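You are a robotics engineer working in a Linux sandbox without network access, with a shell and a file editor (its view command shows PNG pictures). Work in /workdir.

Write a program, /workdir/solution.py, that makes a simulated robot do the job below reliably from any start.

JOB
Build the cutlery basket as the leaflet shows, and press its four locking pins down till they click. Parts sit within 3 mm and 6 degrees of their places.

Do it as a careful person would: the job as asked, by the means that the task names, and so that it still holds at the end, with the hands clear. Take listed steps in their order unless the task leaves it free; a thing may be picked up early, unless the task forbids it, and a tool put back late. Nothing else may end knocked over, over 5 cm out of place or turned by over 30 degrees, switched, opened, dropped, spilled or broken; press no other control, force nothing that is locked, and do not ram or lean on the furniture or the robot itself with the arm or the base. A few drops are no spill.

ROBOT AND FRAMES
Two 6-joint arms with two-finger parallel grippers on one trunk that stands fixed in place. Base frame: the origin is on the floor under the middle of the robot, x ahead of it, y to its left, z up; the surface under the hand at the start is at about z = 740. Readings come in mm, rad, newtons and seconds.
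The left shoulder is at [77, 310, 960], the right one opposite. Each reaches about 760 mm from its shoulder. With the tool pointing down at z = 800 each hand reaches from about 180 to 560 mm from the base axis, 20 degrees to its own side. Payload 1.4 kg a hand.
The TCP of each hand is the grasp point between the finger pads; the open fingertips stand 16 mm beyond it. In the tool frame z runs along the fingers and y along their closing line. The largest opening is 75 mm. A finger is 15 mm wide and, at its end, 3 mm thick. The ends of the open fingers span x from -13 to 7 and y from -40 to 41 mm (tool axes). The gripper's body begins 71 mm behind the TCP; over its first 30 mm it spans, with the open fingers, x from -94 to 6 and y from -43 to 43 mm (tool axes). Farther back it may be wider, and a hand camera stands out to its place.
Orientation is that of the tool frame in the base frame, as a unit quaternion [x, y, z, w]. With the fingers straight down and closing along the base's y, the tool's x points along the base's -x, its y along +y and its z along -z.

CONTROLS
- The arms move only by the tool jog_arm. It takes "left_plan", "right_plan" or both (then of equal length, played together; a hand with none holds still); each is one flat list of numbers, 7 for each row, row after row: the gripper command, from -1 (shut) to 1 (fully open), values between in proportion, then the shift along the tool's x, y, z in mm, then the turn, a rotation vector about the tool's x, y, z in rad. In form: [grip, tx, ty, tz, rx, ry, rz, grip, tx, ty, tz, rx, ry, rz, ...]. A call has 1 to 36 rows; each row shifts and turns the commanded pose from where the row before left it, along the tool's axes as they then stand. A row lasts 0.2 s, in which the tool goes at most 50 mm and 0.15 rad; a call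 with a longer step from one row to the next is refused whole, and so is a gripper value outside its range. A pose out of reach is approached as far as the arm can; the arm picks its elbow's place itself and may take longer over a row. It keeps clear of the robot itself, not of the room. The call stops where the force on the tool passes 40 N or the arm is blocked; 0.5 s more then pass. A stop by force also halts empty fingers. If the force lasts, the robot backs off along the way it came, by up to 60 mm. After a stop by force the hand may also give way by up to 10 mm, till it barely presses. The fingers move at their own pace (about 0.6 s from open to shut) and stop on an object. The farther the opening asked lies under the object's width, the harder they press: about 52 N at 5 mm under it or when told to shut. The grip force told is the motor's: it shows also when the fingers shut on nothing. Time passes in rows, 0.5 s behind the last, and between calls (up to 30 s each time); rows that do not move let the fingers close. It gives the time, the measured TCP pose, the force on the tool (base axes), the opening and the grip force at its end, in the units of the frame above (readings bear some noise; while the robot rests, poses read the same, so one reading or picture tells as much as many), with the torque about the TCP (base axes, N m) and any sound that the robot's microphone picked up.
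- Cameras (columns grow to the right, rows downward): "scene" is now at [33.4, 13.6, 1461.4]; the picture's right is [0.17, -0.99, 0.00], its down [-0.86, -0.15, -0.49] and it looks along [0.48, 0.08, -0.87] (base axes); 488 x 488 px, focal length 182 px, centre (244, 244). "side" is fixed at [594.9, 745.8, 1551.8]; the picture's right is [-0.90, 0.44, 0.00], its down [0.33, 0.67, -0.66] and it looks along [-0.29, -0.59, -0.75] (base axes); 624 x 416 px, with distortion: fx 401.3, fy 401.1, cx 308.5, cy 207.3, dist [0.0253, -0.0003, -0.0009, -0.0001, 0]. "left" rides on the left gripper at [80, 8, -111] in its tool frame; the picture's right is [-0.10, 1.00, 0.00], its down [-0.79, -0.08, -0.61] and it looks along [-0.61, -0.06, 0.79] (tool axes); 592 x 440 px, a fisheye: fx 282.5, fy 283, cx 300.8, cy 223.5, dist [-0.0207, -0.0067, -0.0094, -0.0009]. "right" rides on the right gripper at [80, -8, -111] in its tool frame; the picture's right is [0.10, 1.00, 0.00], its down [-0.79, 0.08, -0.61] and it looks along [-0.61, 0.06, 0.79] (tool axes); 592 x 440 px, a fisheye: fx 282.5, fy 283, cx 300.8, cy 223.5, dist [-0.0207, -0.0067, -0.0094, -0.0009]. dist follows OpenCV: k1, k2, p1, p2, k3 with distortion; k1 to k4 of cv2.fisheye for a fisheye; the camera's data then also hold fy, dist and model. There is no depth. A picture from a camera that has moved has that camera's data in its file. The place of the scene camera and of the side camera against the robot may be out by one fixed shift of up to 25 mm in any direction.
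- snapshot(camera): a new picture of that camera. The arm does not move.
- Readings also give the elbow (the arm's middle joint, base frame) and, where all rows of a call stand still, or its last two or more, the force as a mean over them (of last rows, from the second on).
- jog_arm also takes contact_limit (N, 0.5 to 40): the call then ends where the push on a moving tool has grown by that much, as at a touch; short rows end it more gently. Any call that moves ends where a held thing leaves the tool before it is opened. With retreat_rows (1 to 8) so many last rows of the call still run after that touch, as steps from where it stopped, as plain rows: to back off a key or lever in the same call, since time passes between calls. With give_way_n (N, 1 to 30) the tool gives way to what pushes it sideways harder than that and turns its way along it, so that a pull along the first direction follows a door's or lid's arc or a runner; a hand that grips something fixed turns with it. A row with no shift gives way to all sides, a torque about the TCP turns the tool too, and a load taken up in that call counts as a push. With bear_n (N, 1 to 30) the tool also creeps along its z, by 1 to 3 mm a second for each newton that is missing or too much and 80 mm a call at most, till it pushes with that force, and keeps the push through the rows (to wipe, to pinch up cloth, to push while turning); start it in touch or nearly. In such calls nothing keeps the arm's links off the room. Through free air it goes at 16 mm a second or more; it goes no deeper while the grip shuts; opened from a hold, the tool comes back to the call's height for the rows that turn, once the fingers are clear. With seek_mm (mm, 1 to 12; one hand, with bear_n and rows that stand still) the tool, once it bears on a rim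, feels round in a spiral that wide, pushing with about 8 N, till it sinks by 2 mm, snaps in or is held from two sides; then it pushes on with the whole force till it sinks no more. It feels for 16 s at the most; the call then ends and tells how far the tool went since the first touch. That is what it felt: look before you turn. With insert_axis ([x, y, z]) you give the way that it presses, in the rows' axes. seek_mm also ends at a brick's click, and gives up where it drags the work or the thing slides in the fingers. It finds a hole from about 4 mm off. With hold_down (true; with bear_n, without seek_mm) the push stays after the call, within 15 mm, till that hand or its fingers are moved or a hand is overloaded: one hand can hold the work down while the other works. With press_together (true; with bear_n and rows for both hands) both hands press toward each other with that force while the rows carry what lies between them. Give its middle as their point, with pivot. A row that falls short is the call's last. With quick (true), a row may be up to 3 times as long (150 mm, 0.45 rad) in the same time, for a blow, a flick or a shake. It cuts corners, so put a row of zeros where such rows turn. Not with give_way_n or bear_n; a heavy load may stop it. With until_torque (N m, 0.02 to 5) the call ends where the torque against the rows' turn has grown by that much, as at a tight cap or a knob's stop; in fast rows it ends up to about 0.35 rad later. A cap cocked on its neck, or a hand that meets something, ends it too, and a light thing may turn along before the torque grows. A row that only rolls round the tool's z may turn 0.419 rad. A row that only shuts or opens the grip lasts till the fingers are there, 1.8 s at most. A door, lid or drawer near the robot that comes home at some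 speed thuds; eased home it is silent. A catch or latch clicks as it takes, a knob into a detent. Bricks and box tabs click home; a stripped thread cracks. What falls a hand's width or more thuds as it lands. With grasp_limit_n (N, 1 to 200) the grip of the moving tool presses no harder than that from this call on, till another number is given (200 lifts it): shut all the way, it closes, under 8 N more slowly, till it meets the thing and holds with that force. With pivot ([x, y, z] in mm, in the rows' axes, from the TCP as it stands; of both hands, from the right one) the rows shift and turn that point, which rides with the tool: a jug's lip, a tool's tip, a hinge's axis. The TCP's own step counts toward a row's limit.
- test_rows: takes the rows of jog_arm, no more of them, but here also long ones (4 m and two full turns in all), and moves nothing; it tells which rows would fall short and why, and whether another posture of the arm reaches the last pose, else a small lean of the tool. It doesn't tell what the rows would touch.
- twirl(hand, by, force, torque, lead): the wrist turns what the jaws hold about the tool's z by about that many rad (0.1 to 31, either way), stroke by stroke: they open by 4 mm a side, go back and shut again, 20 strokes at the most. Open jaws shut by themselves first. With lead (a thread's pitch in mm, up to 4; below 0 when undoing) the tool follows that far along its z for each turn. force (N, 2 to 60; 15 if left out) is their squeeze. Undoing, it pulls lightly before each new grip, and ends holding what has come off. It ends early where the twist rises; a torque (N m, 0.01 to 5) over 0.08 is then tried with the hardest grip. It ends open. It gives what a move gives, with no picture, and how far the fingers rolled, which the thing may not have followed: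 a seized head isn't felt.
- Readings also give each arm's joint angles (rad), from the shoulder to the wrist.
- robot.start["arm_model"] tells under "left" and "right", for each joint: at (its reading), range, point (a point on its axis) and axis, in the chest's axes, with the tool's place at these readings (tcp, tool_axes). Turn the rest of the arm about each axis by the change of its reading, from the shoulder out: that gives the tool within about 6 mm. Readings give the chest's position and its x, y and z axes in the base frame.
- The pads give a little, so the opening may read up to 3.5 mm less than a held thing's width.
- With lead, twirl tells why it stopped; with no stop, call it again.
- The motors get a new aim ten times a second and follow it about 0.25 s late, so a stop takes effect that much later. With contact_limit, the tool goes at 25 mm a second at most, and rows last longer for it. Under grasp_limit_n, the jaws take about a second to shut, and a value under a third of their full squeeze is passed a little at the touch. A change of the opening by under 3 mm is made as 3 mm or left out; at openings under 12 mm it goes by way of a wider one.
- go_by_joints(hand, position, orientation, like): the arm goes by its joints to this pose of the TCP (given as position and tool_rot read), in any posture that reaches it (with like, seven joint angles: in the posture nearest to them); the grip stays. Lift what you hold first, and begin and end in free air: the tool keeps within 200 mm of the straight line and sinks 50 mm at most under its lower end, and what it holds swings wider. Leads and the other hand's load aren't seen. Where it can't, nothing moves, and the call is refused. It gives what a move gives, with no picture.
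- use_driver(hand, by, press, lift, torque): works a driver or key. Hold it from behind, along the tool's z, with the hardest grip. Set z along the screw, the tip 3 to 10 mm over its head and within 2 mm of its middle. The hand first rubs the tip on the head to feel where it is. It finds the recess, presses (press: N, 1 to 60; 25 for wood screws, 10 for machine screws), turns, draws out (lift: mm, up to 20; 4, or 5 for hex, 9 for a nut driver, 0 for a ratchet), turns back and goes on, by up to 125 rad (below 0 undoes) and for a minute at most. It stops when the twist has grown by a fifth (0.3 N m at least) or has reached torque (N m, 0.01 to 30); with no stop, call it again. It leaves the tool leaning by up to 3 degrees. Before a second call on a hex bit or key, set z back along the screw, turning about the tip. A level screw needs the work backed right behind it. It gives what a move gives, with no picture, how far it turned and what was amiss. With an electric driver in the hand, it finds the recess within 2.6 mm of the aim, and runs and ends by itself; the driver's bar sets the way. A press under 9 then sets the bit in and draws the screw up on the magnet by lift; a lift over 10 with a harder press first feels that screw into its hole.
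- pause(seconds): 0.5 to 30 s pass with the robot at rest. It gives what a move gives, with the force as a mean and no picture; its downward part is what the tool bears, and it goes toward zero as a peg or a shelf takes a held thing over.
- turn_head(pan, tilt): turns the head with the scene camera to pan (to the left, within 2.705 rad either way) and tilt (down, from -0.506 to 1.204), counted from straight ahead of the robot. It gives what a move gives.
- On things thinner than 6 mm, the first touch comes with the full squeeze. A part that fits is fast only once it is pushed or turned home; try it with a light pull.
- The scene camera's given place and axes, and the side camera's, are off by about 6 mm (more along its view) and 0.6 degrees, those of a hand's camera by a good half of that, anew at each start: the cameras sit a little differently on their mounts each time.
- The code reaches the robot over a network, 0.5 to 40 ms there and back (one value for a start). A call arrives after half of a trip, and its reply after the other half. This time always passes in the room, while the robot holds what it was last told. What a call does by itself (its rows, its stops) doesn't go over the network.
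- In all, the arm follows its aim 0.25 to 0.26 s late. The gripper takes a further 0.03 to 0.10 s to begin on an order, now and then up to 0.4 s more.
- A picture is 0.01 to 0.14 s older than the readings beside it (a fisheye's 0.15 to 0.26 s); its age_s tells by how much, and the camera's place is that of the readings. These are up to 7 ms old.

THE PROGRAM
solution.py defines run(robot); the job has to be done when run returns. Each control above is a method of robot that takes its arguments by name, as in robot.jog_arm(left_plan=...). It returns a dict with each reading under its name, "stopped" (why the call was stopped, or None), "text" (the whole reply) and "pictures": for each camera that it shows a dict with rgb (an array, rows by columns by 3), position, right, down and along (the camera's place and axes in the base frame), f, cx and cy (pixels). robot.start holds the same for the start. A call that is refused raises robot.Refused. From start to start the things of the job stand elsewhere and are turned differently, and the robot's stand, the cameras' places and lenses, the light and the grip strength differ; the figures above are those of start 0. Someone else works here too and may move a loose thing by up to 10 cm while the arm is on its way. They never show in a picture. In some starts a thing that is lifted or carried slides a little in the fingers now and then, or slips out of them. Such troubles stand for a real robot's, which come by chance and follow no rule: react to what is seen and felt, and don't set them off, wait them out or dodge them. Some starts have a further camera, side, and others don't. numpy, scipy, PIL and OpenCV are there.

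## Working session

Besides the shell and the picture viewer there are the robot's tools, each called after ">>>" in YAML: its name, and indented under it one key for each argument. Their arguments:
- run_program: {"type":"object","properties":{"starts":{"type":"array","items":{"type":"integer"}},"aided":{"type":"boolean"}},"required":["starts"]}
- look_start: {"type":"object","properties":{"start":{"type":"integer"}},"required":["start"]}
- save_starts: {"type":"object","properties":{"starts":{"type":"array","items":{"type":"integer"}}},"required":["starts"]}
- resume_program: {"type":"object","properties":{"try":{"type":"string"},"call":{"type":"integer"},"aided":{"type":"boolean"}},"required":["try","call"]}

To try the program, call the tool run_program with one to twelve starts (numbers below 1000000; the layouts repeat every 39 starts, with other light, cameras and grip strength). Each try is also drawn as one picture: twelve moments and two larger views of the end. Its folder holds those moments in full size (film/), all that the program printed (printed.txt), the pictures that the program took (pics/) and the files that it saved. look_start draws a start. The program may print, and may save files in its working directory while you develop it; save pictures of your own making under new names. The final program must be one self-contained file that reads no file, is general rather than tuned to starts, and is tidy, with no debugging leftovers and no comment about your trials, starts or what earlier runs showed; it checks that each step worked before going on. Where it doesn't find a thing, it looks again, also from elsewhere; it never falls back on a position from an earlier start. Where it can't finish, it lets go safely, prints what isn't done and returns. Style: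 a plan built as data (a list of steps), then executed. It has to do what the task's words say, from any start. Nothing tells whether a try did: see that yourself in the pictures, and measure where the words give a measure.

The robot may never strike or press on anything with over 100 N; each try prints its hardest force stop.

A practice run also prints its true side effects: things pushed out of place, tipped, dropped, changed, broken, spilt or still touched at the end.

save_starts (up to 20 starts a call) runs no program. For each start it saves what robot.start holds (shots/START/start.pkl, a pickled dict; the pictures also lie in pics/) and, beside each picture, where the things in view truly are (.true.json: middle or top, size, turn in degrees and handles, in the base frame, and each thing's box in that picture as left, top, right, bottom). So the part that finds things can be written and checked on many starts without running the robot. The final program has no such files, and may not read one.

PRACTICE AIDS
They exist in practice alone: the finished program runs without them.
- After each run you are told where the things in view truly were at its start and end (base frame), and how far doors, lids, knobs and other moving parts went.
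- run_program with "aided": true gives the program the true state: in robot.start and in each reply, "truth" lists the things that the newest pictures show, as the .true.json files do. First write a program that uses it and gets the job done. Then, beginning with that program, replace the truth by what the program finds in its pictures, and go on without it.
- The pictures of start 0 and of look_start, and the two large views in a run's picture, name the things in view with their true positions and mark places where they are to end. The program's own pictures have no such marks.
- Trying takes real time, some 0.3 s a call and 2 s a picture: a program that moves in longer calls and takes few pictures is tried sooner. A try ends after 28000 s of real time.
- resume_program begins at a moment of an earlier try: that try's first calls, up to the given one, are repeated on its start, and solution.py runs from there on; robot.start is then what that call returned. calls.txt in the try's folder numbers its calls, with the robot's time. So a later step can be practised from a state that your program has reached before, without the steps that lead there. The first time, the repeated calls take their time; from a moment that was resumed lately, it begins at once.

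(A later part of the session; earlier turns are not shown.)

```bash
cd /workdir; ls; wc -l src/*.py; cat dev/build.sh; cat src/e_find.py
```

```text
dev
old
pics
runs
shots
solution.py
src
start0
tr.py
tr2.py
   199 src/a_base.py
   278 src/b_models.py
   205 src/c_view.py
   321 src/d_world.py
   380 src/e_find.py
   172 src/f_arm.py
   113 src/g_plan.py
   210 src/h_grips.py
   402 src/i_work.py
   378 src/j_job.py
  2658 total
#!/bin/bash
cd /workdir; cat src/[a-z]_*.py > dev/sol.py; cp dev/sol.py solution.py; for f in "$@"; do cat $f >> solution.py; done
# ---------------------------------------------------------------- finding things

CARRIERS = ("basket", "rail tray", "divider tray")
CELL = 4.0
FIELD = np.stack(np.meshgrid(np.arange(60, 900, CELL), np.arange(-740, 700, CELL), [0.0], indexing="ij"), -1)[:, :, 0]


def coloured(view, colour):
    """1 where a picture has the colour, -1 where it hasn't, 0 where it can't tell."""
    top = view.rgb.max(-1)
    if colour == WHITE:
        share = (view.rgb.min(-1) > 0.62 * top) & (top > 0.6 * np.percentile(top[view.free > 0], 97))
    else:
        share = tint(view.rgb, colour) > {BLUE: 0.25, YELLOW: 0.38, RED: 0.45}[colour] * top + 5
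    return (2 * cv2.morphologyEx(share.astype(np.float32), cv2.MORPH_CLOSE, np.ones((3, 3))) - 1) * view.free


def footprint(view, colour, heights):
    """A map of the table: where a picture shows the colour at all of these heights."""
    image = coloured(view, colour)
    return np.min([view.sample(image, view.pixels(FIELD + (TABLE + z) * Z)) for z in heights], 0)


def best_places(chart, template, yaws, most=3):
    """Where a template (a function of x and y) fits a map best."""
    span = np.arange(-48, 49) * CELL
    u, v = np.meshgrid(span, span, indexing="ij")
    scores = []
    for yaw in yaws:
        kernel = template(u * np.cos(yaw) + v * np.sin(yaw), v * np.cos(yaw) - u * np.sin(yaw)).astype(np.float32)
        kernel /= 2 * np.where(kernel > 0, kernel[kernel > 0].sum(), -kernel[kernel < 0].sum())
        scores.append(cv2.filter2D(chart.astype(np.float32), -1, kernel, borderType=cv2.BORDER_CONSTANT))
    scores, places = np.array(scores), []
    for _ in range(most):
        k, i, j = np.unravel_index(scores.argmax(), scores.shape)
        places.append((scores[k, i, j], at(*FIELD[i, j, :2], TABLE, yaws[k])))
        scores[:, norm(FIELD - FIELD[i, j]) < 40] = -1
    return places


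def band(half, inner, outer):
    """A template: an oblong's border of some width, with nothing just outside or inside of it."""
    def template(x, y):
        depth = np.minimum(half[0] - abs(x), half[1] - abs(y))
        return np.select([depth < -outer, depth < 0, depth < inner, depth < inner + outer], [0, -1, 1, -1])
    return template


def basket_guesses(view):
    chart, template = footprint(view, BLUE, (6, 35, 66)), band(BASKET_HALF, 110, 24)
    return [place for yaw in (0, 90) for place in best_places(chart, template, (yaw + np.arange(-45, 45, 3)) * DEG, 1)]


def rail_guesses(view):
    chart = footprint(view, BLUE, (TRAY_FLOOR + RAIL_HIGH - 3,))
    places = best_places(chart, band(BASKET_HALF + 1, RAIL_BAR + 2, 14), np.arange(-90, 90, 2) * DEG, 2)
    return [(score, moved(pose, TRAY_FLOOR * Z)) for score, pose in places]


def divider_guesses(view):
    """The two yellow dividers stand side by side; the guess is for the one next to the tray's middle."""
    def template(x, y):
        off = np.minimum(abs(y), abs(y - CLIP_ROWS[0] + CLIP_ROWS[1]))
        return np.select([(off < 5) & (abs(x) < 130), (off < 35) & (abs(x) < 160) & ((off > 10) | (abs(x) > 138))], [1, -1])
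    places = best_places(footprint(view, YELLOW, (30, 52, 74)), template, np.arange(-40, 40, 2) * DEG, 1)
    return [(score, moved(pose, TRAY_FLOOR * Z)) for score, pose in places]


def leaflet_guesses(view):
    """The sheet is brighter than what lies round it."""
    shape, light = SHAPES["leaflet"], np.log(view.rgb.min(-1) + 20)
    places = combos(np.arange(450, 850, 7), np.arange(-350, 250, 14), np.arange(-6, 7, 3) * DEG)
    poses = frame(rot(places[:, 2:] * Z) @ rot(LEAFLET_LEAN * Y), np.insert(places[:, :2], 2, TABLE + 7.5, axis=1))
    edges = shape.edges[::2]
    inside, outside = (view.pixels(apply(poses, edges[:, :3] + way * edges[:, 9:12])) for way in (-5, 6))
    seen = view.sample(view.free, inside) * view.sample(view.free, outside)
    scores = (seen * np.clip(view.sample(light, inside) - view.sample(light, outside), -0.3, 0.3)).sum(1) / (0.3 * len(edges))
    return [(scores.max(), poses[scores.argmax()])]


GUESSES = {"basket": basket_guesses, "rail": rail_guesses, "long divider": divider_guesses, "leaflet": leaflet_guesses}


def discover(world, views, thing):
    """Puts a thing where the pictures show it best, and tells whether they do."""
    sigmas = doubts(16, 0.2, 0.0005, 0.05) if thing.kind != "leaflet" else np.array([14, 20, 8, 0.03, 0.02, 0.03])
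    guesses = []
    for view in views:
        view.hand.recall(view)
        guesses += [(score, pose, view) for score, pose in GUESSES[thing.kind](view)]
    trials = []
    for score, pose, view in sorted(guesses, key=lambda guess: -guess[0])[:8]:
        world.put(thing, pose, sigmas)
        trials.append((score + world.backing([view], [thing]), pose, view))
    score, pose, view = max(trials, key=lambda trial: trial[0])
    world.put(thing, pose, sigmas)
    world.see(view, [thing])
    return score > 0.93


def is_twin(shape, pose, known):
    """Whether a known thing of the same shape fills much of that room."""
    return (Solids([other for other in known if other[0] is shape]).distance(apply(pose, shape.balls()[:, :3])) < 4).mean() > 0.3


def sweep(world, views, thing, seat, reach):
    """Tries a thing at all depths of a seat, or at places round it, and tells whether it is found."""
    last, base, trials = thing.pose, thing.base, []
    sigmas = doubts(12, 0.2, 0.0005, 0.06) if thing.kind in CARRIERS else doubts(4 + reach / 12, 3, 0.05, 0.04)
    heights = [0] if reach else np.arange(-seat.proud, seat.depth + 1, 8)
    for shift in combos(*[np.arange(-reach, reach + 1, 26)] * 2, heights):
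        if norm(shift[:2]) < reach + 15:
            world.put(thing, moved(seat.pose, shift), sigmas)
            for view in sorted(views, key=lambda view: norm(view.pixels(thing.place) - view.centre))[:1 if reach else 3]:
                view.hand.recall(view)
                fit = world.match_thing(view, thing, least=1)
                pose = nudged(thing.pose, fit.step)
                trials.append((merit([fit]) * (not is_twin(thing.shape, pose, world.placed([thing, *world.hands]))), pose))
    scores = []
    for hint, pose in sorted(trials, key=lambda trial: -trial[0])[:4]:
        world.put(thing, pose, sigmas / 3)
        scores.append((hint and world.backing(views, [rider for rider in world.family(thing) if rider is thing or not rider.lost]), pose))
    score, pose = max(scores, key=lambda trial: trial[0])
    if score > 0.5:
        last, base = pose, seat.base if norm(pose[:2, 3] - seat.pose[:2, 3]) < 12 else None
    world.put(thing, last, sigmas / 3, base)
    return score > 0.5


def try_shape(views, shape, pose, sigmas, others):
    """Fits a shape to the nearest of some pictures; gives how well they bear it out, and its pose."""
    views = sorted((view for view in views if view.sample(view.free, view.pixels(pose[:3, 3])) > 0.5),
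                   key=lambda view: norm(view.pose[:3, 3] - pose[:3, 3]))[:5]
    for shrink in (1, 0.5):
        cov = np.diag((shrink * sigmas) ** 2)
        for view in views:
            fit = view.fit(shape, pose, cov + EDGE_DOUBT * 9, others)
            if fit.points >= 12 and fit.support > 0.3:
                soften = np.linalg.inv(np.eye(6) + 9 * fit.weight @ EDGE_DOUBT)
                cov = np.linalg.solve(np.eye(6) + cov @ soften @ fit.weight, cov)
                pose = nudged(pose, cov @ soften @ fit.pull)
    return 0.92 * merit([view.fit(shape, pose, 4 * EDGE_DOUBT, others) for view in views]), pose


def directions(tilts, most):
    """Unit vectors spread evenly at some angles off the vertical."""
    return np.array([rot(yaw * Z) @ rot(tilt * Y) @ Z for tilt in tilts
                     for yaw in np.linspace(0, 2 * np.pi, 1 + int(most * np.sin(tilt)), endpoint=False)])


def post_outlines(count=40):
    """A post's outline from 0 to 90 degrees off its axis: places and tangents, the eye lying toward its x and z."""
    shape, outlines = SHAPES["post"], []
    for angle in np.linspace(0, np.pi / 2, 10):
        eye = 300 * rot(angle * Y) @ Z
        rows = shape.outline(eye)
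        rows = rows[~Solids([(shape, np.eye(4))]).hide(eye, rows[:, :3] + 0.4 * rows[:, 6:9] + eye / 200, -0.1)]
        rows = rows[np.argsort(np.arctan2(rows[:, :3] @ np.cross(Y, eye) / 300, rows[:, 1]))]
        lengths = np.cumsum(norm(np.cross(rows[:, 3:6], unit(eye))))
        outlines.append(rows[np.searchsorted(lengths, (np.arange(count) + 0.5) / count * lengths[-1]), :6])
    return np.array(outlines, np.float32)


POST_OUTLINES, POST_DOUBT = post_outlines(), doubts(1.5, 3, 0.08, 0.001)


def unexplained(view, known, others):
    """The free part of a picture, less the edges of the known things."""
    mask = view.free.copy()
    for shape, pose in known:
        for pixel, normal in zip(*view.outline(shape, pose, others, view.free)[:2]):
            ends = np.rint(pixel + np.outer((-4, 4), normal[::-1] * [1, -1])).astype(int)
            cv2.line(mask, *map(tuple, ends.tolist()), 0, 3)
    return mask


class Clues:
    """The edges in a picture that no known thing accounts for, and its plain grey parts."""

    def __init__(self, view, known, others):
        self.view, self.eye = view, view.pose[:3, 3]
        logs = np.log(cv2.GaussianBlur(view.rgb, (0, 0), 0.5) + 20)
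        dx, dy = (cv2.Sobel(logs, cv2.CV_32F, *order, scale=0.125) for order in ((1, 0), (0, 1)))
        xx, xy, yy = dot(dx, dx), dot(dx, dy), dot(dy, dy)
        size = np.sqrt(xx + yy) + 1e-6
        across = np.arctan2(2 * xy, xx - yy) / 2
        pixels, across = np.dstack(np.indices(size.shape)[::-1]), np.dstack([np.cos(across), np.sin(across)])
        beside = {step: view.sample(size, pixels + step * across) for step in (-2.5, -1, 1, 2.5)}
        edge = np.clip((size - (beside[-2.5] + beside[2.5]) / 2 - 0.007) / 0.018, 0, 1)
        edge *= (size >= np.maximum(beside[-1], beside[1])) * unexplained(view, known, others)
        self.field = 2.4 * cv2.GaussianBlur(np.dstack([(xx - yy) / size ** 2 * edge, 2 * xy / size ** 2 * edge, edge]), (0, 0), 1.0)
        self.grey = np.clip((0.36 - np.ptp(view.rgb, axis=-1) / (view.rgb.max(-1) + 20)) / 0.1, 0, 1) * view.free
        self.seen = cv2.erode(view.free, np.ones((21, 21)))
        self.busy = cv2.blur(edge * cv2.dilate(self.grey, np.ones((5, 5))), (31, 31)) * self.seen

    def support(self, centres, axes):
        """How much of a post's outline shows, for each of many poses."""
        sight = unit(self.eye - centres)
        cos = dot(axes, sight)
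        axes = axes * np.where(cos < 0, -1, 1)[..., None]
        side = unit(np.cross(axes, sight))
        pixel = self.view.pixels(centres)
        slopes = np.stack([self.view.pixels(centres + way) - pixel for way in np.eye(3)], -2)
        steps = (np.stack([np.cross(side, axes), side, axes], -2) @ slopes).astype(np.float32)
        outline = POST_OUTLINES[np.rint(np.arccos(np.minimum(abs(cos), 1)) / (10 * DEG)).astype(int)]
        pixel = pixel[..., None, :].astype(np.float32)
        field, run = self.view.sample(self.field, pixel + outline[..., :3] @ steps), outline[..., 3:] @ steps
        x, y = run[..., 0], run[..., 1]
        aligned = (field[..., 0] * (y * y - x * x) - field[..., 1] * 2 * x * y) / (x * x + y * y + 1e-9)
        inside = self.view.sample(self.grey, pixel + combos((0,), (-6, 6), (-18, 0, 18)) @ steps)
        parts = np.maximum(2.5 * aligned - 1.5 * field[..., 2], 0).reshape(x.shape[:-1] + (8, -1)).mean(-1)
        return (np.sqrt(parts).mean(-1) * inside.mean(-1)) ** 2

    def guesses(self, low, high, others, most=14):
        """Posts that would explain the picture, taking one end to rest on the table."""
        spots = combos(np.arange(low[0], high[0], 2.5), np.arange(low[1], high[1], 2.5), [TABLE + 26])
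        spots = spots[self.view.sample(self.busy, self.view.pixels(spots)) > 0.025]
        spots = spots[~others.hide(self.eye, spots)]
        axes = directions(np.arange(0, 91, 13) * DEG, 30)
        scores = np.vstack([np.zeros((0, len(axes)))] + [self.support(spots[i:i + 200, None], axes) for i in range(0, len(spots), 200)])
        axes = axes[scores.argmax(1)]
        best = peaks(scores.max(1), spots, axes, most)
        return spots[best], axes[best]


def peaks(scores, centres, axes, most):
    """The best of some posts, none of which overlap."""
    scores, chosen = scores.copy(), []
    while len(chosen) < most and scores.max(initial=0) > 0.05:
        chosen.append(scores.argmax())
        way = centres - centres[chosen[-1]]
        scores[(norm(way) < 24) & (norm(np.cross(way, axes[chosen[-1]])) < 11)] = 0
    return np.array(chosen, int)


def post_guesses(views, low, high, known, most=12):
    """Poses at which several pictures agree on a post."""
    others = Solids(known)
    clues = [Clues(view, known, others) for view in views]
    centres, axes, sights = [], [], []
    for each in clues:
        spots, ways = each.guesses(low, high, others)
        sight = (each.eye - spots) / (each.eye - spots)[:, 2:]
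        centres.append(spots + sight * (TABLE + rest_height(ways) - spots[:, 2])[:, None])
        axes.append(ways)
        sights.append(sight)
    centres, axes, sights = map(np.vstack, (centres, axes, sights))
    seen = np.array([each.view.sample(each.seen, each.view.pixels(centres)) * ~others.hide(each.eye, centres) for each in clues])
    dice, rows = np.random.default_rng(0), np.arange(len(centres))
    for spread in np.geomspace(1, 0.15, 8):
        shake = spread * dice.normal(size=(8, 70)) * (np.arange(70) > 0)
        tried_axes = unit(axes[:, None] + 0.12 * shake[:3].T)
        tried = centres[:, None] + 1.2 * shake[3:6].T + 4 * shake[6][:, None] * axes[:, None] + 9 * shake[7][:, None] * sights[:, None]
        scores = sum(each.support(tried, tried_axes) * sees[:, None] for each, sees in zip(clues, seen)) / (seen.sum(0)[:, None] + 0.7)
        above = tried[..., 2] - TABLE - rest_height(tried_axes)
        scores *= (above > -4) & (above < 25)
        centres, axes = tried[rows, scores.argmax(1)], tried_axes[rows, scores.argmax(1)]
    scores = scores.max(1) * (others.distance(centres) > 7)
    return [(scores[i], along(axes[i], centres[i])) for i in peaks(scores, centres, axes, most)]


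def rest_height(axes):
    """How high a post's middle is over what its lowest point rests on."""
    sin, cos = norm(axes[..., :2]), abs(axes[..., 2])
    return np.maximum(POST_LONG / 2 * cos + (SPIGOT_RADIUS - 1.5) * sin, SHOULDER_AT * cos + POST_RADIUS * sin)


def find_posts(kind, views, low, high, known):
    """The loose posts in a part of the table, each with a score, the likeliest first."""
    found, kept = [], []
    for hint, guess in post_guesses(views, low, high, known):
        score, pose = try_shape(views, SHAPES[kind], guess, POST_DOUBT, Solids(known))
        found.append((hint + score, pose))
    for score, pose in sorted(found, key=lambda pair: -pair[0]):
        if Solids([(SHAPES[kind], other) for _, other in kept]).distance(apply(pose, np.outer((-22, 0, 22), Z))).min() > 5:
            kept.append((score, pose))
    return kept


def find_pins(kind, views, low, high, known):
    """The likeliest loose pin, found by its red head, with a score."""
    others, shape, head = Solids(known), SHAPES[kind], PIN_LONG - HEAD_HIGH / 2
    spots = combos(np.arange(low[0], high[0], 4), np.arange(low[1], high[1], 4), np.arange(TABLE + 12, TABLE + 150, 5))
    votes = np.array([view.sample(cv2.blur(coloured(view, RED), (7, 7)), view.pixels(spots)) for view in views])
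    spots, votes = spots[votes.max(0) > 0.3], votes[:, votes.max(0) > 0.3]
    scores = (votes * [~others.hide(view.pose[:3, 3], spots, 2) for view in views]).sum(0) * (others.distance(spots) > 6)
    trials = []
    for _ in range(2):
        if scores.max(initial=0) > 0.8:
            near = norm(spots - spots[scores.argmax()]) < 25
            spot, scores = spots[near & (scores > 0.85 * scores.max())].mean(0), scores * ~near
            poses = along(directions(np.arange(5, 120, 13) * DEG, 28), spot) @ at(z=-head)
            shafts = apply(poses, np.outer(np.linspace(2, 70, 8), Z))
            for pose in poses[(np.minimum(others.distance(shafts), shafts[..., 2] - TABLE) > -6).all(1)]:
                fits = [view.fit(shape, pose, np.diag(doubts(4, 2, 0.06, 0.001) ** 2), others) for view in views[:3]]
                trials.append((merit(fits), pose))
    trials = [try_shape(views, shape, pose, doubts(5, 3, 0.08, 0.001), others) for _, pose in sorted(trials, key=lambda trial: -trial[0])[:10]]
    return [(0.25 + score, pose) for score, pose in sorted(trials, key=lambda trial: -trial[0]) if not is_twin(shape, pose, known)][:1]


def strength_of(view, colour):
    """How much of a colour a picture has, whatever the light."""
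    if colour == WHITE:
        return 0.5 * np.log(view.rgb.min(-1) / 20 + 1)
    return np.maximum(tint(view.rgb, colour), 0) / (view.rgb.max(-1) + 25)


def straight_edges(view, image, mask):
    """The sight lines to both ends of each straight edge in an image."""
    span = np.arange(-400, 401) / view.focal[0]
    flat = view.sample(image, view.project(np.dstack([*np.meshgrid(span, span), np.ones((len(span),) * 2)])))
    lines = cv2.createLineSegmentDetector().detect(np.clip(190 * flat, 0, 255).astype(np.uint8))[0]
    ends = unit(np.insert(span[0] + np.reshape([] if lines is None else lines, (-1, 2, 2)) / view.focal[0], 2, 1, axis=2))
    free = view.sample(mask, view.project(np.linspace(ends[:, 0], ends[:, 1], 7))).mean(0) > 0.7
    return ends[free & (angle_between(ends[:, 0], ends[:, 1]) > 0.07)] @ view.pose[:3, :3].T


def lines_in_space(eyes, sights, low, high, others, most=16):
    """The lines that account for most of the straight edges of several pictures: a point and a direction each."""
    normals, lengths = unit(np.cross(sights[:, 0], sights[:, 1])), angle_between(sights[:, 0], sights[:, 1])
    i, j = np.nonzero((norm(eyes[:, None] - eyes) > 30) & (abs(normals @ normals.T) < 0.985) & (lengths[:, None] > lengths))
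    ends = eyes[j, None] + sights[j] * (dot(eyes[i] - eyes[j], normals[i])[:, None] / dot(sights[j], normals[i, None]))[..., None]
    points, ways = ends.mean(1), unit(ends[:, 1] - ends[:, 0])
    keep = ((points > (*low, TABLE - 4)) & (points < (*high, TABLE + 190))).all(1) & (abs(ways[:, 2]) < 0.7)
    keep &= angle_between(points - eyes[i], sights[i].mean(1)) < 0.7 * lengths[i]
    keep[keep] = others.distance(ends[keep]).mean(1) > 1
    points, ways = points[keep], ways[keep]
    offsets = points[:, None] - eyes
    astray = abs(dot(unit(np.cross(offsets, ways[:, None]))[:, :, None], sights)).max(-1)
    votes, lines = lengths * np.exp(-(astray / 0.008) ** 2) * (angle_between(offsets, sights.mean(1)) < 0.6), []
    while len(lines) < most and votes.any():
        best = votes.sum(1).argmax()
        lines.append((points[best], ways[best]))
        votes *= np.where(votes[best] > 0.2 * lengths, 0.4, 1)
        votes[(norm(np.cross(points - points[best], ways[best])) < 4) & (abs(ways @ ways[best]) > 0.995)] = 0
    return lines


# A flat thing's face: its frame, its half size, and how far to both sides of its border the colours are compared.
FACES = {"long divider": (at(z=DIVIDER_HIGH / 2) @ turned(90 * DEG * X), np.array([LONG_HALF, DIVIDER_HIGH / 2]), 5),
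         "short divider": (at(z=DIVIDER_HIGH / 2) @ turned(90 * DEG * X), np.array([SHORT_HALF, DIVIDER_HIGH / 2]), 5),
         "rail": (at(z=RAIL_HIGH / 2), BASKET_HALF, 10)}


def find_flat(kind, views, low, high, known):
    """The likeliest pose of a fallen divider or rail, with a score: its face is swung round straight edges in the pictures."""
    shape, others, (face, half, width) = SHAPES[kind], Solids(known), FACES[kind]
    images, masks = [strength_of(view, shape.colour) for view in views], [unexplained(view, known, others) for view in views]
    sights = list(map(straight_edges, views, images, masks))
    eyes = np.repeat([view.pose[:3, 3] for view in views], list(map(len, sights)), axis=0)
    border, guesses = Shape(shape.colour), []
    border.oblong(0 * Z, half, step=16)
    probes = border.edges[:, :3] + np.multiply.outer((-width, 0, width), border.edges[:, 9:12])
    swings = turned(np.outer(np.arange(0, 360, 5) * DEG, X)) @ at(y=half[1])
    for point, way in lines_in_space(eyes, np.vstack(sights), low, high, others):
        poses = moved(along(way, point) @ turned(-90 * DEG * Y) @ swings, np.outer(np.arange(-half[0], half[0], 7), way)[:, None])
        poses = poses.reshape(-1, 4, 4)
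        rim = apply(poses, probes[1, ::3])
        poses = poses[(rim[..., 2].min(1) > TABLE - 8) & ((others.distance(rim) < 0).mean(1) < 0.3)]
        scores = np.zeros(len(poses))
        for view, image, mask in zip(views, images, masks):
            inside, edge, outside = (view.pixels(apply(poses, ring)) for ring in probes)
            contrast = np.clip((view.sample(image, inside) - view.sample(image, outside)) / 0.15, -0.3, 1)
            scores += (contrast * view.sample(mask, edge) * view.sample(view.free, outside)).mean(1)
        guesses += [(scores[k], poses[k]) for k in np.argsort(-scores)[:1]]
    trials = []
    for (_, guess), flip in itertools.product(sorted(guesses, key=lambda guess: -guess[0])[:7], (0, np.pi)):
        pose = guess @ turned(flip * X) @ inverse(face)
        if pose[2, 2] > -0.4:
            for shrink in (1, 0.5):
                score, pose = try_shape(views, shape, pose, shrink * doubts(4, 4, 0.06, 0.04), others)
            centres = apply(pose, shape.balls()[:, :3])
            if -4 < np.minimum(others.distance(centres), centres[:, 2] - TABLE).min() < 26 and not is_twin(shape, pose, known):
                trials.append((0.1 + score, pose))
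    return sorted(trials, key=lambda trial: -trial[0])[:1]


FINDERS = {"post": find_posts, "pin": find_pins, **dict.fromkeys(FACES, find_flat)}
```

```bash
cd /workdir; cat src/h_grips.py src/g_plan.py
```

```text
# ---------------------------------------------------------------- grips and seats

PAD_X, HOVER = -3.0, 35.0
STANCE_SHARES = np.array([(3, 0, 0), (1.5, 1.5, 0), (0, 3, 0), (0, 2, 1), (0, 1, 2), (0, 0, 3)]) / 3


def pinch(point, tilt, reach, yaw=0.0):
    """The tool's pose with the pads round a point, which lies so far beyond the TCP."""
    return at(*point, yaw) @ turned(tilt * Y) @ DOWN @ at(-PAD_X, 0, -reach)


def spins(count):
    return np.array([at(yaw=yaw) for yaw in np.arange(count) * 2 * np.pi / count])


class Handling:
    """How a kind of thing is held and fitted.

    grips: tool poses in its frame, each with a cost, the width that the pads hold, and the opening
    for coming and going.  turns: the turns that leave it looking the same.  lift: how far it comes
    straight up.  points: what has to meet its seat.  spots: where to press to bring each of those
    down."""

    def __init__(self, grips, turns, lift, points, spots):
        self.grips, self.costs, self.widths, self.gaps = (np.array(column) for column in zip(*grips))
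        self.turns, self.upright_turns, self.flat = turns, turns[turns[:, 2, 2] > 0], len(turns) == 2
        self.points, self.spots = np.array(points, float), np.array(spots, float)
        self.lift = lift


def divider_handling(half, notches, height):
    """A divider is held by its top edge.  One that lies flat is pinched from notch to end, or from notch to notch."""
    plate, body, grips = Shape(DARK), gripper_balls("right", 24)[-38:], []
    plate.solid((-half, -9, 0), (half, 9, DIVIDER_HIGH))
    for x, tilt, bite in combos(np.arange(-96, 97, 12), np.arange(-45, 46, 15), (12, 22)):
        grip = pinch((x, 0, DIVIDER_HIGH - bite), tilt * DEG, 6)
        if abs(x) < half - 28 and (Solids([(plate, np.eye(4))]).distance(apply(grip, body[:, :3])) - body[:, 3]).min() > 6:
            grips.append((grip, (x / 60) ** 2 + (tilt / 28) ** 2 + (22 - bite) / 5, DIVIDER_THICK, 24))
    for a, b in np.reshape([-half, *np.add.outer(notches, (-NOTCH / 2, NOTCH / 2)).ravel(), half], (-1, 2)):
        at_end = half in (-a, b)
        for yaw, tilt, reach in combos((-90, 90), np.arange(-45, 46, 15), (9, 13, 16)):
            if reach < 16 or abs(tilt) > 20:
                grip = at((a + b) / 2, 0, height) @ turned(90 * DEG * X) @ pinch(0 * Z, tilt * DEG, reach, yaw * DEG)
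                grips.append((grip, 6 - 3 * at_end + (tilt / 22) ** 2 + (reach - 9) / 3, b - a, b - a + 2.6 + 0.8 * at_end))
    return Handling(grips, spins(2), 45, [(-half, 0, 0), (half, 0, 0)], [(30 - half, 0, DIVIDER_HIGH), (half - 30, 0, DIVIDER_HIGH)])


def frame_handling(wall, height, reach, longs, shorts, gap, lift):
    """Basket and rail are held by a long or a short wall, as near to its middle as can be."""
    x, y = BASKET_HALF - wall / 2
    places = [((u, sign * y, height), 0, u) for u in longs for sign in (-1, 1)]
    places += [((sign * x, u, height), np.pi / 2, np.hypot(u, 45)) for u in shorts for sign in (-1, 1)]
    grips = [(pinch(place, tilt * DEG, reach, yaw) @ at(z=-abs(tilt) / 9), (off / 50) ** 2 + (tilt / 28) ** 2, wall, gap)
             for place, yaw, off in places for tilt in range(-45, 46, 15)]
    return Handling(grips, spins(2), lift, np.insert(CORNERS, 2, 0, axis=1), np.insert(np.sign(CORNERS) * (100, y), 2, RAIL_HIGH, axis=1))


def post_handling():
    grips = [(pinch((0, 0, z), tilt * DEG, reach), (tilt / 35) ** 2 + (reach / 9) ** 2 + abs(z - 10) / 20 + 12 / (gap - 24), 2 * POST_RADIUS, gap)
             for tilt in np.unique(np.outer((-1, 1), (0, 15, 30, 40, 50, 60, 65, 70, 75, 80, 85, 90)))
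             for z in (0, 10, 16) for reach in (2, 8, 12) for gap in (28, 32, 42)]
    return Handling(grips, np.vstack([spins(24), spins(24) @ turned(np.pi * X)]), 40, [-POST_LONG / 2 * Z], [POST_LONG / 2 * Z])


def pin_handling():
    """A pin is held by its head or, where that can't be reached, by its shaft."""
    grips = [(pinch((0, 0, PIN_LONG - 8), tilt * DEG, reach), (tilt / 35) ** 2 + (reach / 6) ** 2 + 12 / (gap - 24) - 1.7, 2 * HEAD_RADIUS, gap)
             for tilt in range(-90, 91, 10) for reach in (6, 11) for gap in (30, 40)]
    head, fingers = Solids([(rod_shape(HEAD_RADIUS, PIN_LONG - HEAD_HIGH, PIN_LONG), np.eye(4))]), gripper_balls("right", 2 * PIN_RADIUS)
    for z, tilt, reach in combos((12, 35, 60), np.arange(-165, 166, 15), (7, 13)):
        grip = pinch((0, 0, z), tilt * DEG, reach)
        if (head.distance(apply(grip, fingers[:, :3])) - fingers[:, 3]).min() > 4:
            grips.append((grip, 5 + (reach / 8) ** 2 + abs(z - 60) / 25 + abs(abs(tilt) - 90) / 60, 2 * PIN_RADIUS, 22))
    return Handling(grips, spins(24), 55, [0 * Z], [PIN_LONG * Z])


HANDLING = {
    "long divider": divider_handling(LONG_HALF, SHORT_SLOTS, DIVIDER_HIGH - 20),
    "short divider": divider_handling(SHORT_HALF, LONG_SLOTS, 20),
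    "post": post_handling(),
    "rail": frame_handling(RAIL_BAR, 7, 11, range(-80, 81, 20), range(-40, 41, 20), 32, 120),
    "pin": pin_handling(),
    "basket": frame_handling(RIBBED_WALL, BASKET_HIGH - 16, 4, (-34, 34), (0,), 36, 40),
}


@dataclass
class Seat:
    """Where the fingers leave a thing: its pose on another thing or, with none, in the base frame.

    It slides in by depth and is caught after catch of that; then it still stands proud by so much.
    The toll is what it costs to take the thing on from there.  A seat with a taker lies in
    the air: that arm takes the thing over."""
    base: Thing
    offset: np.ndarray
    depth: float = 0.0
    catch: float = 0.0
    proud: float = 0.0
    toll: float = 0.0
    taker: Arm = None
    onward: list = None

    @property
    def pose(self):
        return self.base.pose @ self.offset if self.base else self.offset

    def misfit(self, thing):
        """How far each of a thing's points lies from its final place."""
        way, local = HANDLING[thing.kind], inverse(self.pose) @ thing.pose
        poses = way.turns @ local if way.flat else local @ way.turns
        offsets = apply(poses, way.points) - way.points + self.proud * Z
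        return offsets[norm(offsets).max(-1).argmin()]

    def holds(self, thing):
        """Whether the thing is in the seat, if not all the way."""
        misfit = self.misfit(thing)
        return not thing.hand and norm(misfit[:, :2]).max() < 5 and -8 < misfit[:, 2].min() < self.proud + max(self.depth - 4, 8)


def seat_of(thing):
    """The place where a thing now rests, as a seat to put it back in."""
    if thing.base is None:
        return Seat(None, thing.pose)
    return Seat(thing.base, inverse(thing.base.pose) @ thing.pose, min(HANDLING[thing.kind].lift, 55) - 20, 7)


class Stances:
    """The ways for an arm to have a thing at a pose, and to come down on it from a height.

    costs holds one value for each grip and turn."""

    def __init__(self, arm, pose, turns, grips, gaps, height, solids, shunned=()):
        self.arm, self.gaps, self.solids, self.known = arm, np.array(gaps), solids.near(pose[:3, 3], 480), {}
        self.poses = pose @ turns @ grips[:, None]
        extremes = gripper_balls(arm.side, 0)[-38:]
        hopeful = (apply(self.poses, extremes[:, :3])[..., 2] - extremes[:, 3]).min(-1) > TABLE
        hopeful[hopeful] = solve_joints(arm.side, self.poses[hopeful])[1] > -0.05
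        hopeful &= abs(self.poses[..., 2, 1]) < 0.6
        self.joints, self.costs = np.zeros(hopeful.shape + (3, 6)), np.full(hopeful.shape, np.inf)
        if hopeful.any():
            joints, margins = arm.joints_for(raised(self.poses[hopeful][:, None], np.array([0, 22, height])))
            self.joints[hopeful] = joints
            self.costs[hopeful] = np.where(margins.min(-1) > LEAST_MARGIN - 0.012 * arm.world.daring, awkwardness(joints, margins).mean(-1), np.inf)
        self.costs += 8 * self.poses[..., 2, 1] ** 2
        for tool in shunned:
            self.costs += 4 * np.exp(-5 * ((self.poses - tool)[..., :3, :3] ** 2).sum((-1, -2)))

    def best(self, grip):
        """The best turn for a grip, and its cost; a light brush against something is dear but allowed."""
        def tightness(index):
            gap = clearance(self.arm, STANCE_SHARES @ self.joints[grip][index], self.gaps[grip], self.solids).min(-1)
            return np.where(gap > -3.6 - 3 * self.arm.world.daring, 3 / np.clip(gap, 0.8, 12) + 5 * np.maximum(0.8 - gap, 0), np.inf)
        if grip not in self.known:
            index, cost = cheapest(self.costs[grip], tightness, batch=8)
            self.known[grip] = (index[0] if index else None), cost
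        return self.known[grip]


@dataclass
class Errand:
    """An arm takes a thing, turned so, with a grip, to a seat."""
    cost: float
    arm: Arm
    thing: Thing
    turn: np.ndarray
    grip: np.ndarray
    width: float
    gap: float
    seat: Seat


def lift_for(world, thing):
    """How far a thing has to come straight up; a divider may stand deep in the basket."""
    lift = HANDLING[thing.kind].lift
    if "divider" in thing.kind:
        lifted = apply(thing.pose, thing.shape.balls()[:, :3]) + lift * Z
        lift += 40 * (Solids([(basket.shape, basket.pose) for basket in world.of("basket")]).distance(lifted).min() < 8)
    return lift


def best_errand(world, arms, things, seats, limit=np.inf):
    """The easiest way for one of the arms to get one of some things of a kind to one of the seats, or None."""
    way, best = HANDLING[things[0].kind], None
    for arm, thing in itertools.product(arms, things):
        ignored = [hand for hand in world.hands if hand is not thing.hand] + [thing] * ("divider" in thing.kind)
        picks = Stances(arm, thing.pose, way.turns, way.grips, way.gaps, max(lift_for(world, thing), HOVER + 15),
                        world.solids(ignored), thing.misses)
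        for seat in [seat for seat in seats if seat.taker is not arm and picks.costs.min() < limit]:
            places = Stances(arm, seat.pose, way.upright_turns, way.grips, way.gaps, seat.depth + HOVER,
                             world.solids([*world.hands, thing]))
            costs = way.costs + seat.toll
            bounds = costs + picks.costs.min(1) + places.costs.min(1)
            for grip in np.argsort(bounds):
                if bounds[grip] >= limit:
                    break
                turn, cost = picks.best(grip)
                if costs[grip] + cost + places.costs[grip].min() < limit:
                    cost += costs[grip] + places.best(grip)[1]
                    if cost < limit:
                        best = Errand(cost, arm, thing, way.turns[turn], way.grips[grip], way.widths[grip], way.gaps[grip], seat)
                        limit = cost
    return best


def reach_costs(arm, way, poses, height):
    """For each of some poses of a thing and each grip, the cost of the easiest turn; obstacles are left out."""
    tools = poses[:, None, None] @ way.turns[::1 if way.flat else 2] @ way.grips[:, None]
    return np.max([awkwardness(*solve_joints(arm.side, moved(tools, z * Z))) for z in (0, height)], 0).min(-1)


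# ---------------------------------------------------------------- planning

DOWN = turned(np.pi * Y)
LEAST_MARGIN = 0.07
SIGHT = unit([-0.22, 0, 0.97])


def arm_balls(arm, joints, opening, cargo=()):
    """Centres and radii of balls that cover the gripper, the wrist and the things given with their poses in the tool."""
    balls = np.vstack([gripper_balls(arm.side, opening)] + [
        np.column_stack([apply(pose, shape.balls()[:, :3]), shape.balls()[:, 3]]) for shape, pose in cargo])
    _, points, hinges = chain(arm.side, joints)
    elbow, wrist, centre = (points[..., i, :] for i in (2, 3, 4))
    links = [centre + 65 * arm.outward * hinges[..., 4, :], *(wrist + share * (elbow - wrist) for share in (0, 0.3, 0.6, 0.9))]
    return np.concatenate([apply(arm.tool_at(joints), balls[:, :3]), np.stack(links, -2)], -2), np.append(balls[:, 3], [50] * 5)


def clearance(arm, joints, opening, solids, cargo=()):
    """The least gap between the arm and the table, the solids or its own upper arm, for each posture."""
    centres, radii = arm_balls(arm, joints, opening, cargo)
    points = chain(arm.side, joints)[1]
    offsets, upper = centres[..., :-4, :] - points[..., 1:2, :], unit(points[..., 2:3, :] - points[..., 1:2, :])
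    own = norm(offsets - np.clip(dot(offsets, upper), 0, UPPER_ARM)[..., None] * upper) - 45 - radii[:-4]
    return np.minimum((np.minimum(solids.distance(centres), centres[..., 2] - TABLE) - radii).min(-1), own.min(-1))


def awkwardness(joints, margin):
    """The cost of a posture: near the joints' ends, stretched out or with the wrist bent far, the arm works less well."""
    cost = (0.25 / np.maximum(margin, 0.01) + 20 * np.maximum(0.9 - joints[..., 2], 0) ** 2
            + 0.15 * joints[..., 5] ** 2 + 0.8 * (joints[..., 4] - np.pi / 2) ** 2)
    return np.where(margin > 0.03, cost, np.inf)


def cheapest(costs, extra_cost, most=400, batch=20):
    """The index with the least sum of a known cost and one that is dear to work out, and that sum."""
    order = np.argsort(costs, axis=None)[:most]
    best, least = None, np.inf
    for first in range(0, len(order), batch):
        some = order[first:first + batch]
        some = some[costs.flat[some] < least]
        if not len(some):
            break
        sums = costs.flat[some] + extra_cost(np.unravel_index(some, costs.shape))
        if sums.min() < least:
            best, least = np.unravel_index(some[sums.argmin()], costs.shape), sums.min()
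    return best, least


def way_to(arm, goal, solids, cargo=(), room=18.0):
    """Joint angles that lead to those of the goal and keep clear of everything."""
    def escapes(joints):
        pose = forward(arm.side, joints)
        inward = unit((sided(arm.side, at(*SHOULDER)) - pose)[:3, 3] * [1, 1, 0])
        poses = [frame(rot(pitch * np.cross(Z, inward)) @ pose[:3, :3], pose[:3, 3] + up * Z + back * inward)
                 for up, back, pitch in combos((0, 45, 100, 170), (-50, 0, 70, 150), (0, 0.4))]
        options, margins = solve_joints(arm.side, np.array(poses))
        return np.vstack([joints, options[margins > 0.04]])

    def length(a, b):
        return norm((a - b) * [400, 400, 300, 200, 200, 100])

    ends = np.array([arm.joints, goal])
    gaps = clearance(arm, ends, arm.gap, solids, cargo)

    def shortfall(a, b):
        path = np.linspace(a, b, 2 + int(length(a, b) / 22))
        places = forward(arm.side, path)[:, None, :3, 3]
        needed = np.minimum(room, (gaps - 3 + 0.12 * norm(places - forward(arm.side, ends)[:, :3, 3])).min(1))
        return max(0.0, (needed - clearance(arm, path, arm.gap, solids, cargo)).max())

    firsts, lasts = escapes(arm.joints), escapes(goal)
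    lengths = length(arm.joints, firsts)[:, None] + length(firsts[:, None], lasts) + length(lasts, goal)
    known, best = {}, (np.inf, None)
    for i, j in zip(*np.unravel_index(np.argsort(lengths, axis=None), lengths.shape)):
        legs = (((i, None), arm.joints, firsts[i]), ((None, j), lasts[j], goal), ((i, j), firsts[i], lasts[j]))
        worst = 0.0
        for key, a, b in legs:
            if worst < best[0] and len(known) < 260:
                known[key] = known[key] if key in known else shortfall(a, b)
            worst = max(worst, known.get(key, np.inf))
        if worst < best[0]:
            best = worst, np.vstack([np.linspace(a, b, 12)[1:] for _, a, b in (legs[0], legs[2], legs[1])])
        if worst == 0:
            break
    if best[0] > 0.6 * room:
        raise Trouble(f"the {arm.side} arm finds no free way")
    return best[1]


def vantage(arm, target, solids, cargo, distance, steepness=90 * DEG, keep_off=None, wish=None):
    """Joint angles at which the hand's camera looks at a place from about this far and this steeply."""
    tilts, headings, rolls, spans = combos(np.arange(0, 76, 12) * DEG, np.arange(0, 360, 24) * DEG,
                                           np.arange(0, 360, 30) * DEG, np.array([0.85, 1, 1.2, 1.5, 1.9]) * distance).T
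    axes = rot(tilts[:, None] * np.stack([np.cos(headings), np.sin(headings), 0 * tilts], -1)) @ rot(rolls[:, None] * Z) @ DOWN[:3, :3]
    sights = axes @ SIGHT
    eyes = target - spans[:, None] * sights
    poses = frame(axes, eyes - axes @ arm.mount[:3, 3])
    joints, margins = solve_joints(arm.side, poses)
    costs = (awkwardness(joints, margins) + 6 * np.log(spans / distance) ** 2 + 6 * (np.arcsin(-sights[:, 2]) - steepness) ** 2
             + 0.3 * norm(joints - arm.joints) + (wish(sights) if wish else 0))

    def extra_cost(index):
        joints, margin = arm.joints_for(poses[index])
        gap = clearance(arm, joints, arm.gap, solids, cargo)
        if keep_off:
            gap = np.minimum(gap, clearance(arm, joints, arm.gap, keep_off) - 15)
        hidden = [solids.hide(eye, (target + 0.25 * (eye - target))[None])[0] for eye in eyes[index]]
        return np.where((margin > LEAST_MARGIN) & (gap > 28), 3.0 * np.array(hidden), np.inf)

    best, _ = cheapest(costs, extra_cost, 1200)
    return None if best is None else arm.joints_for(poses[best])[0]
```

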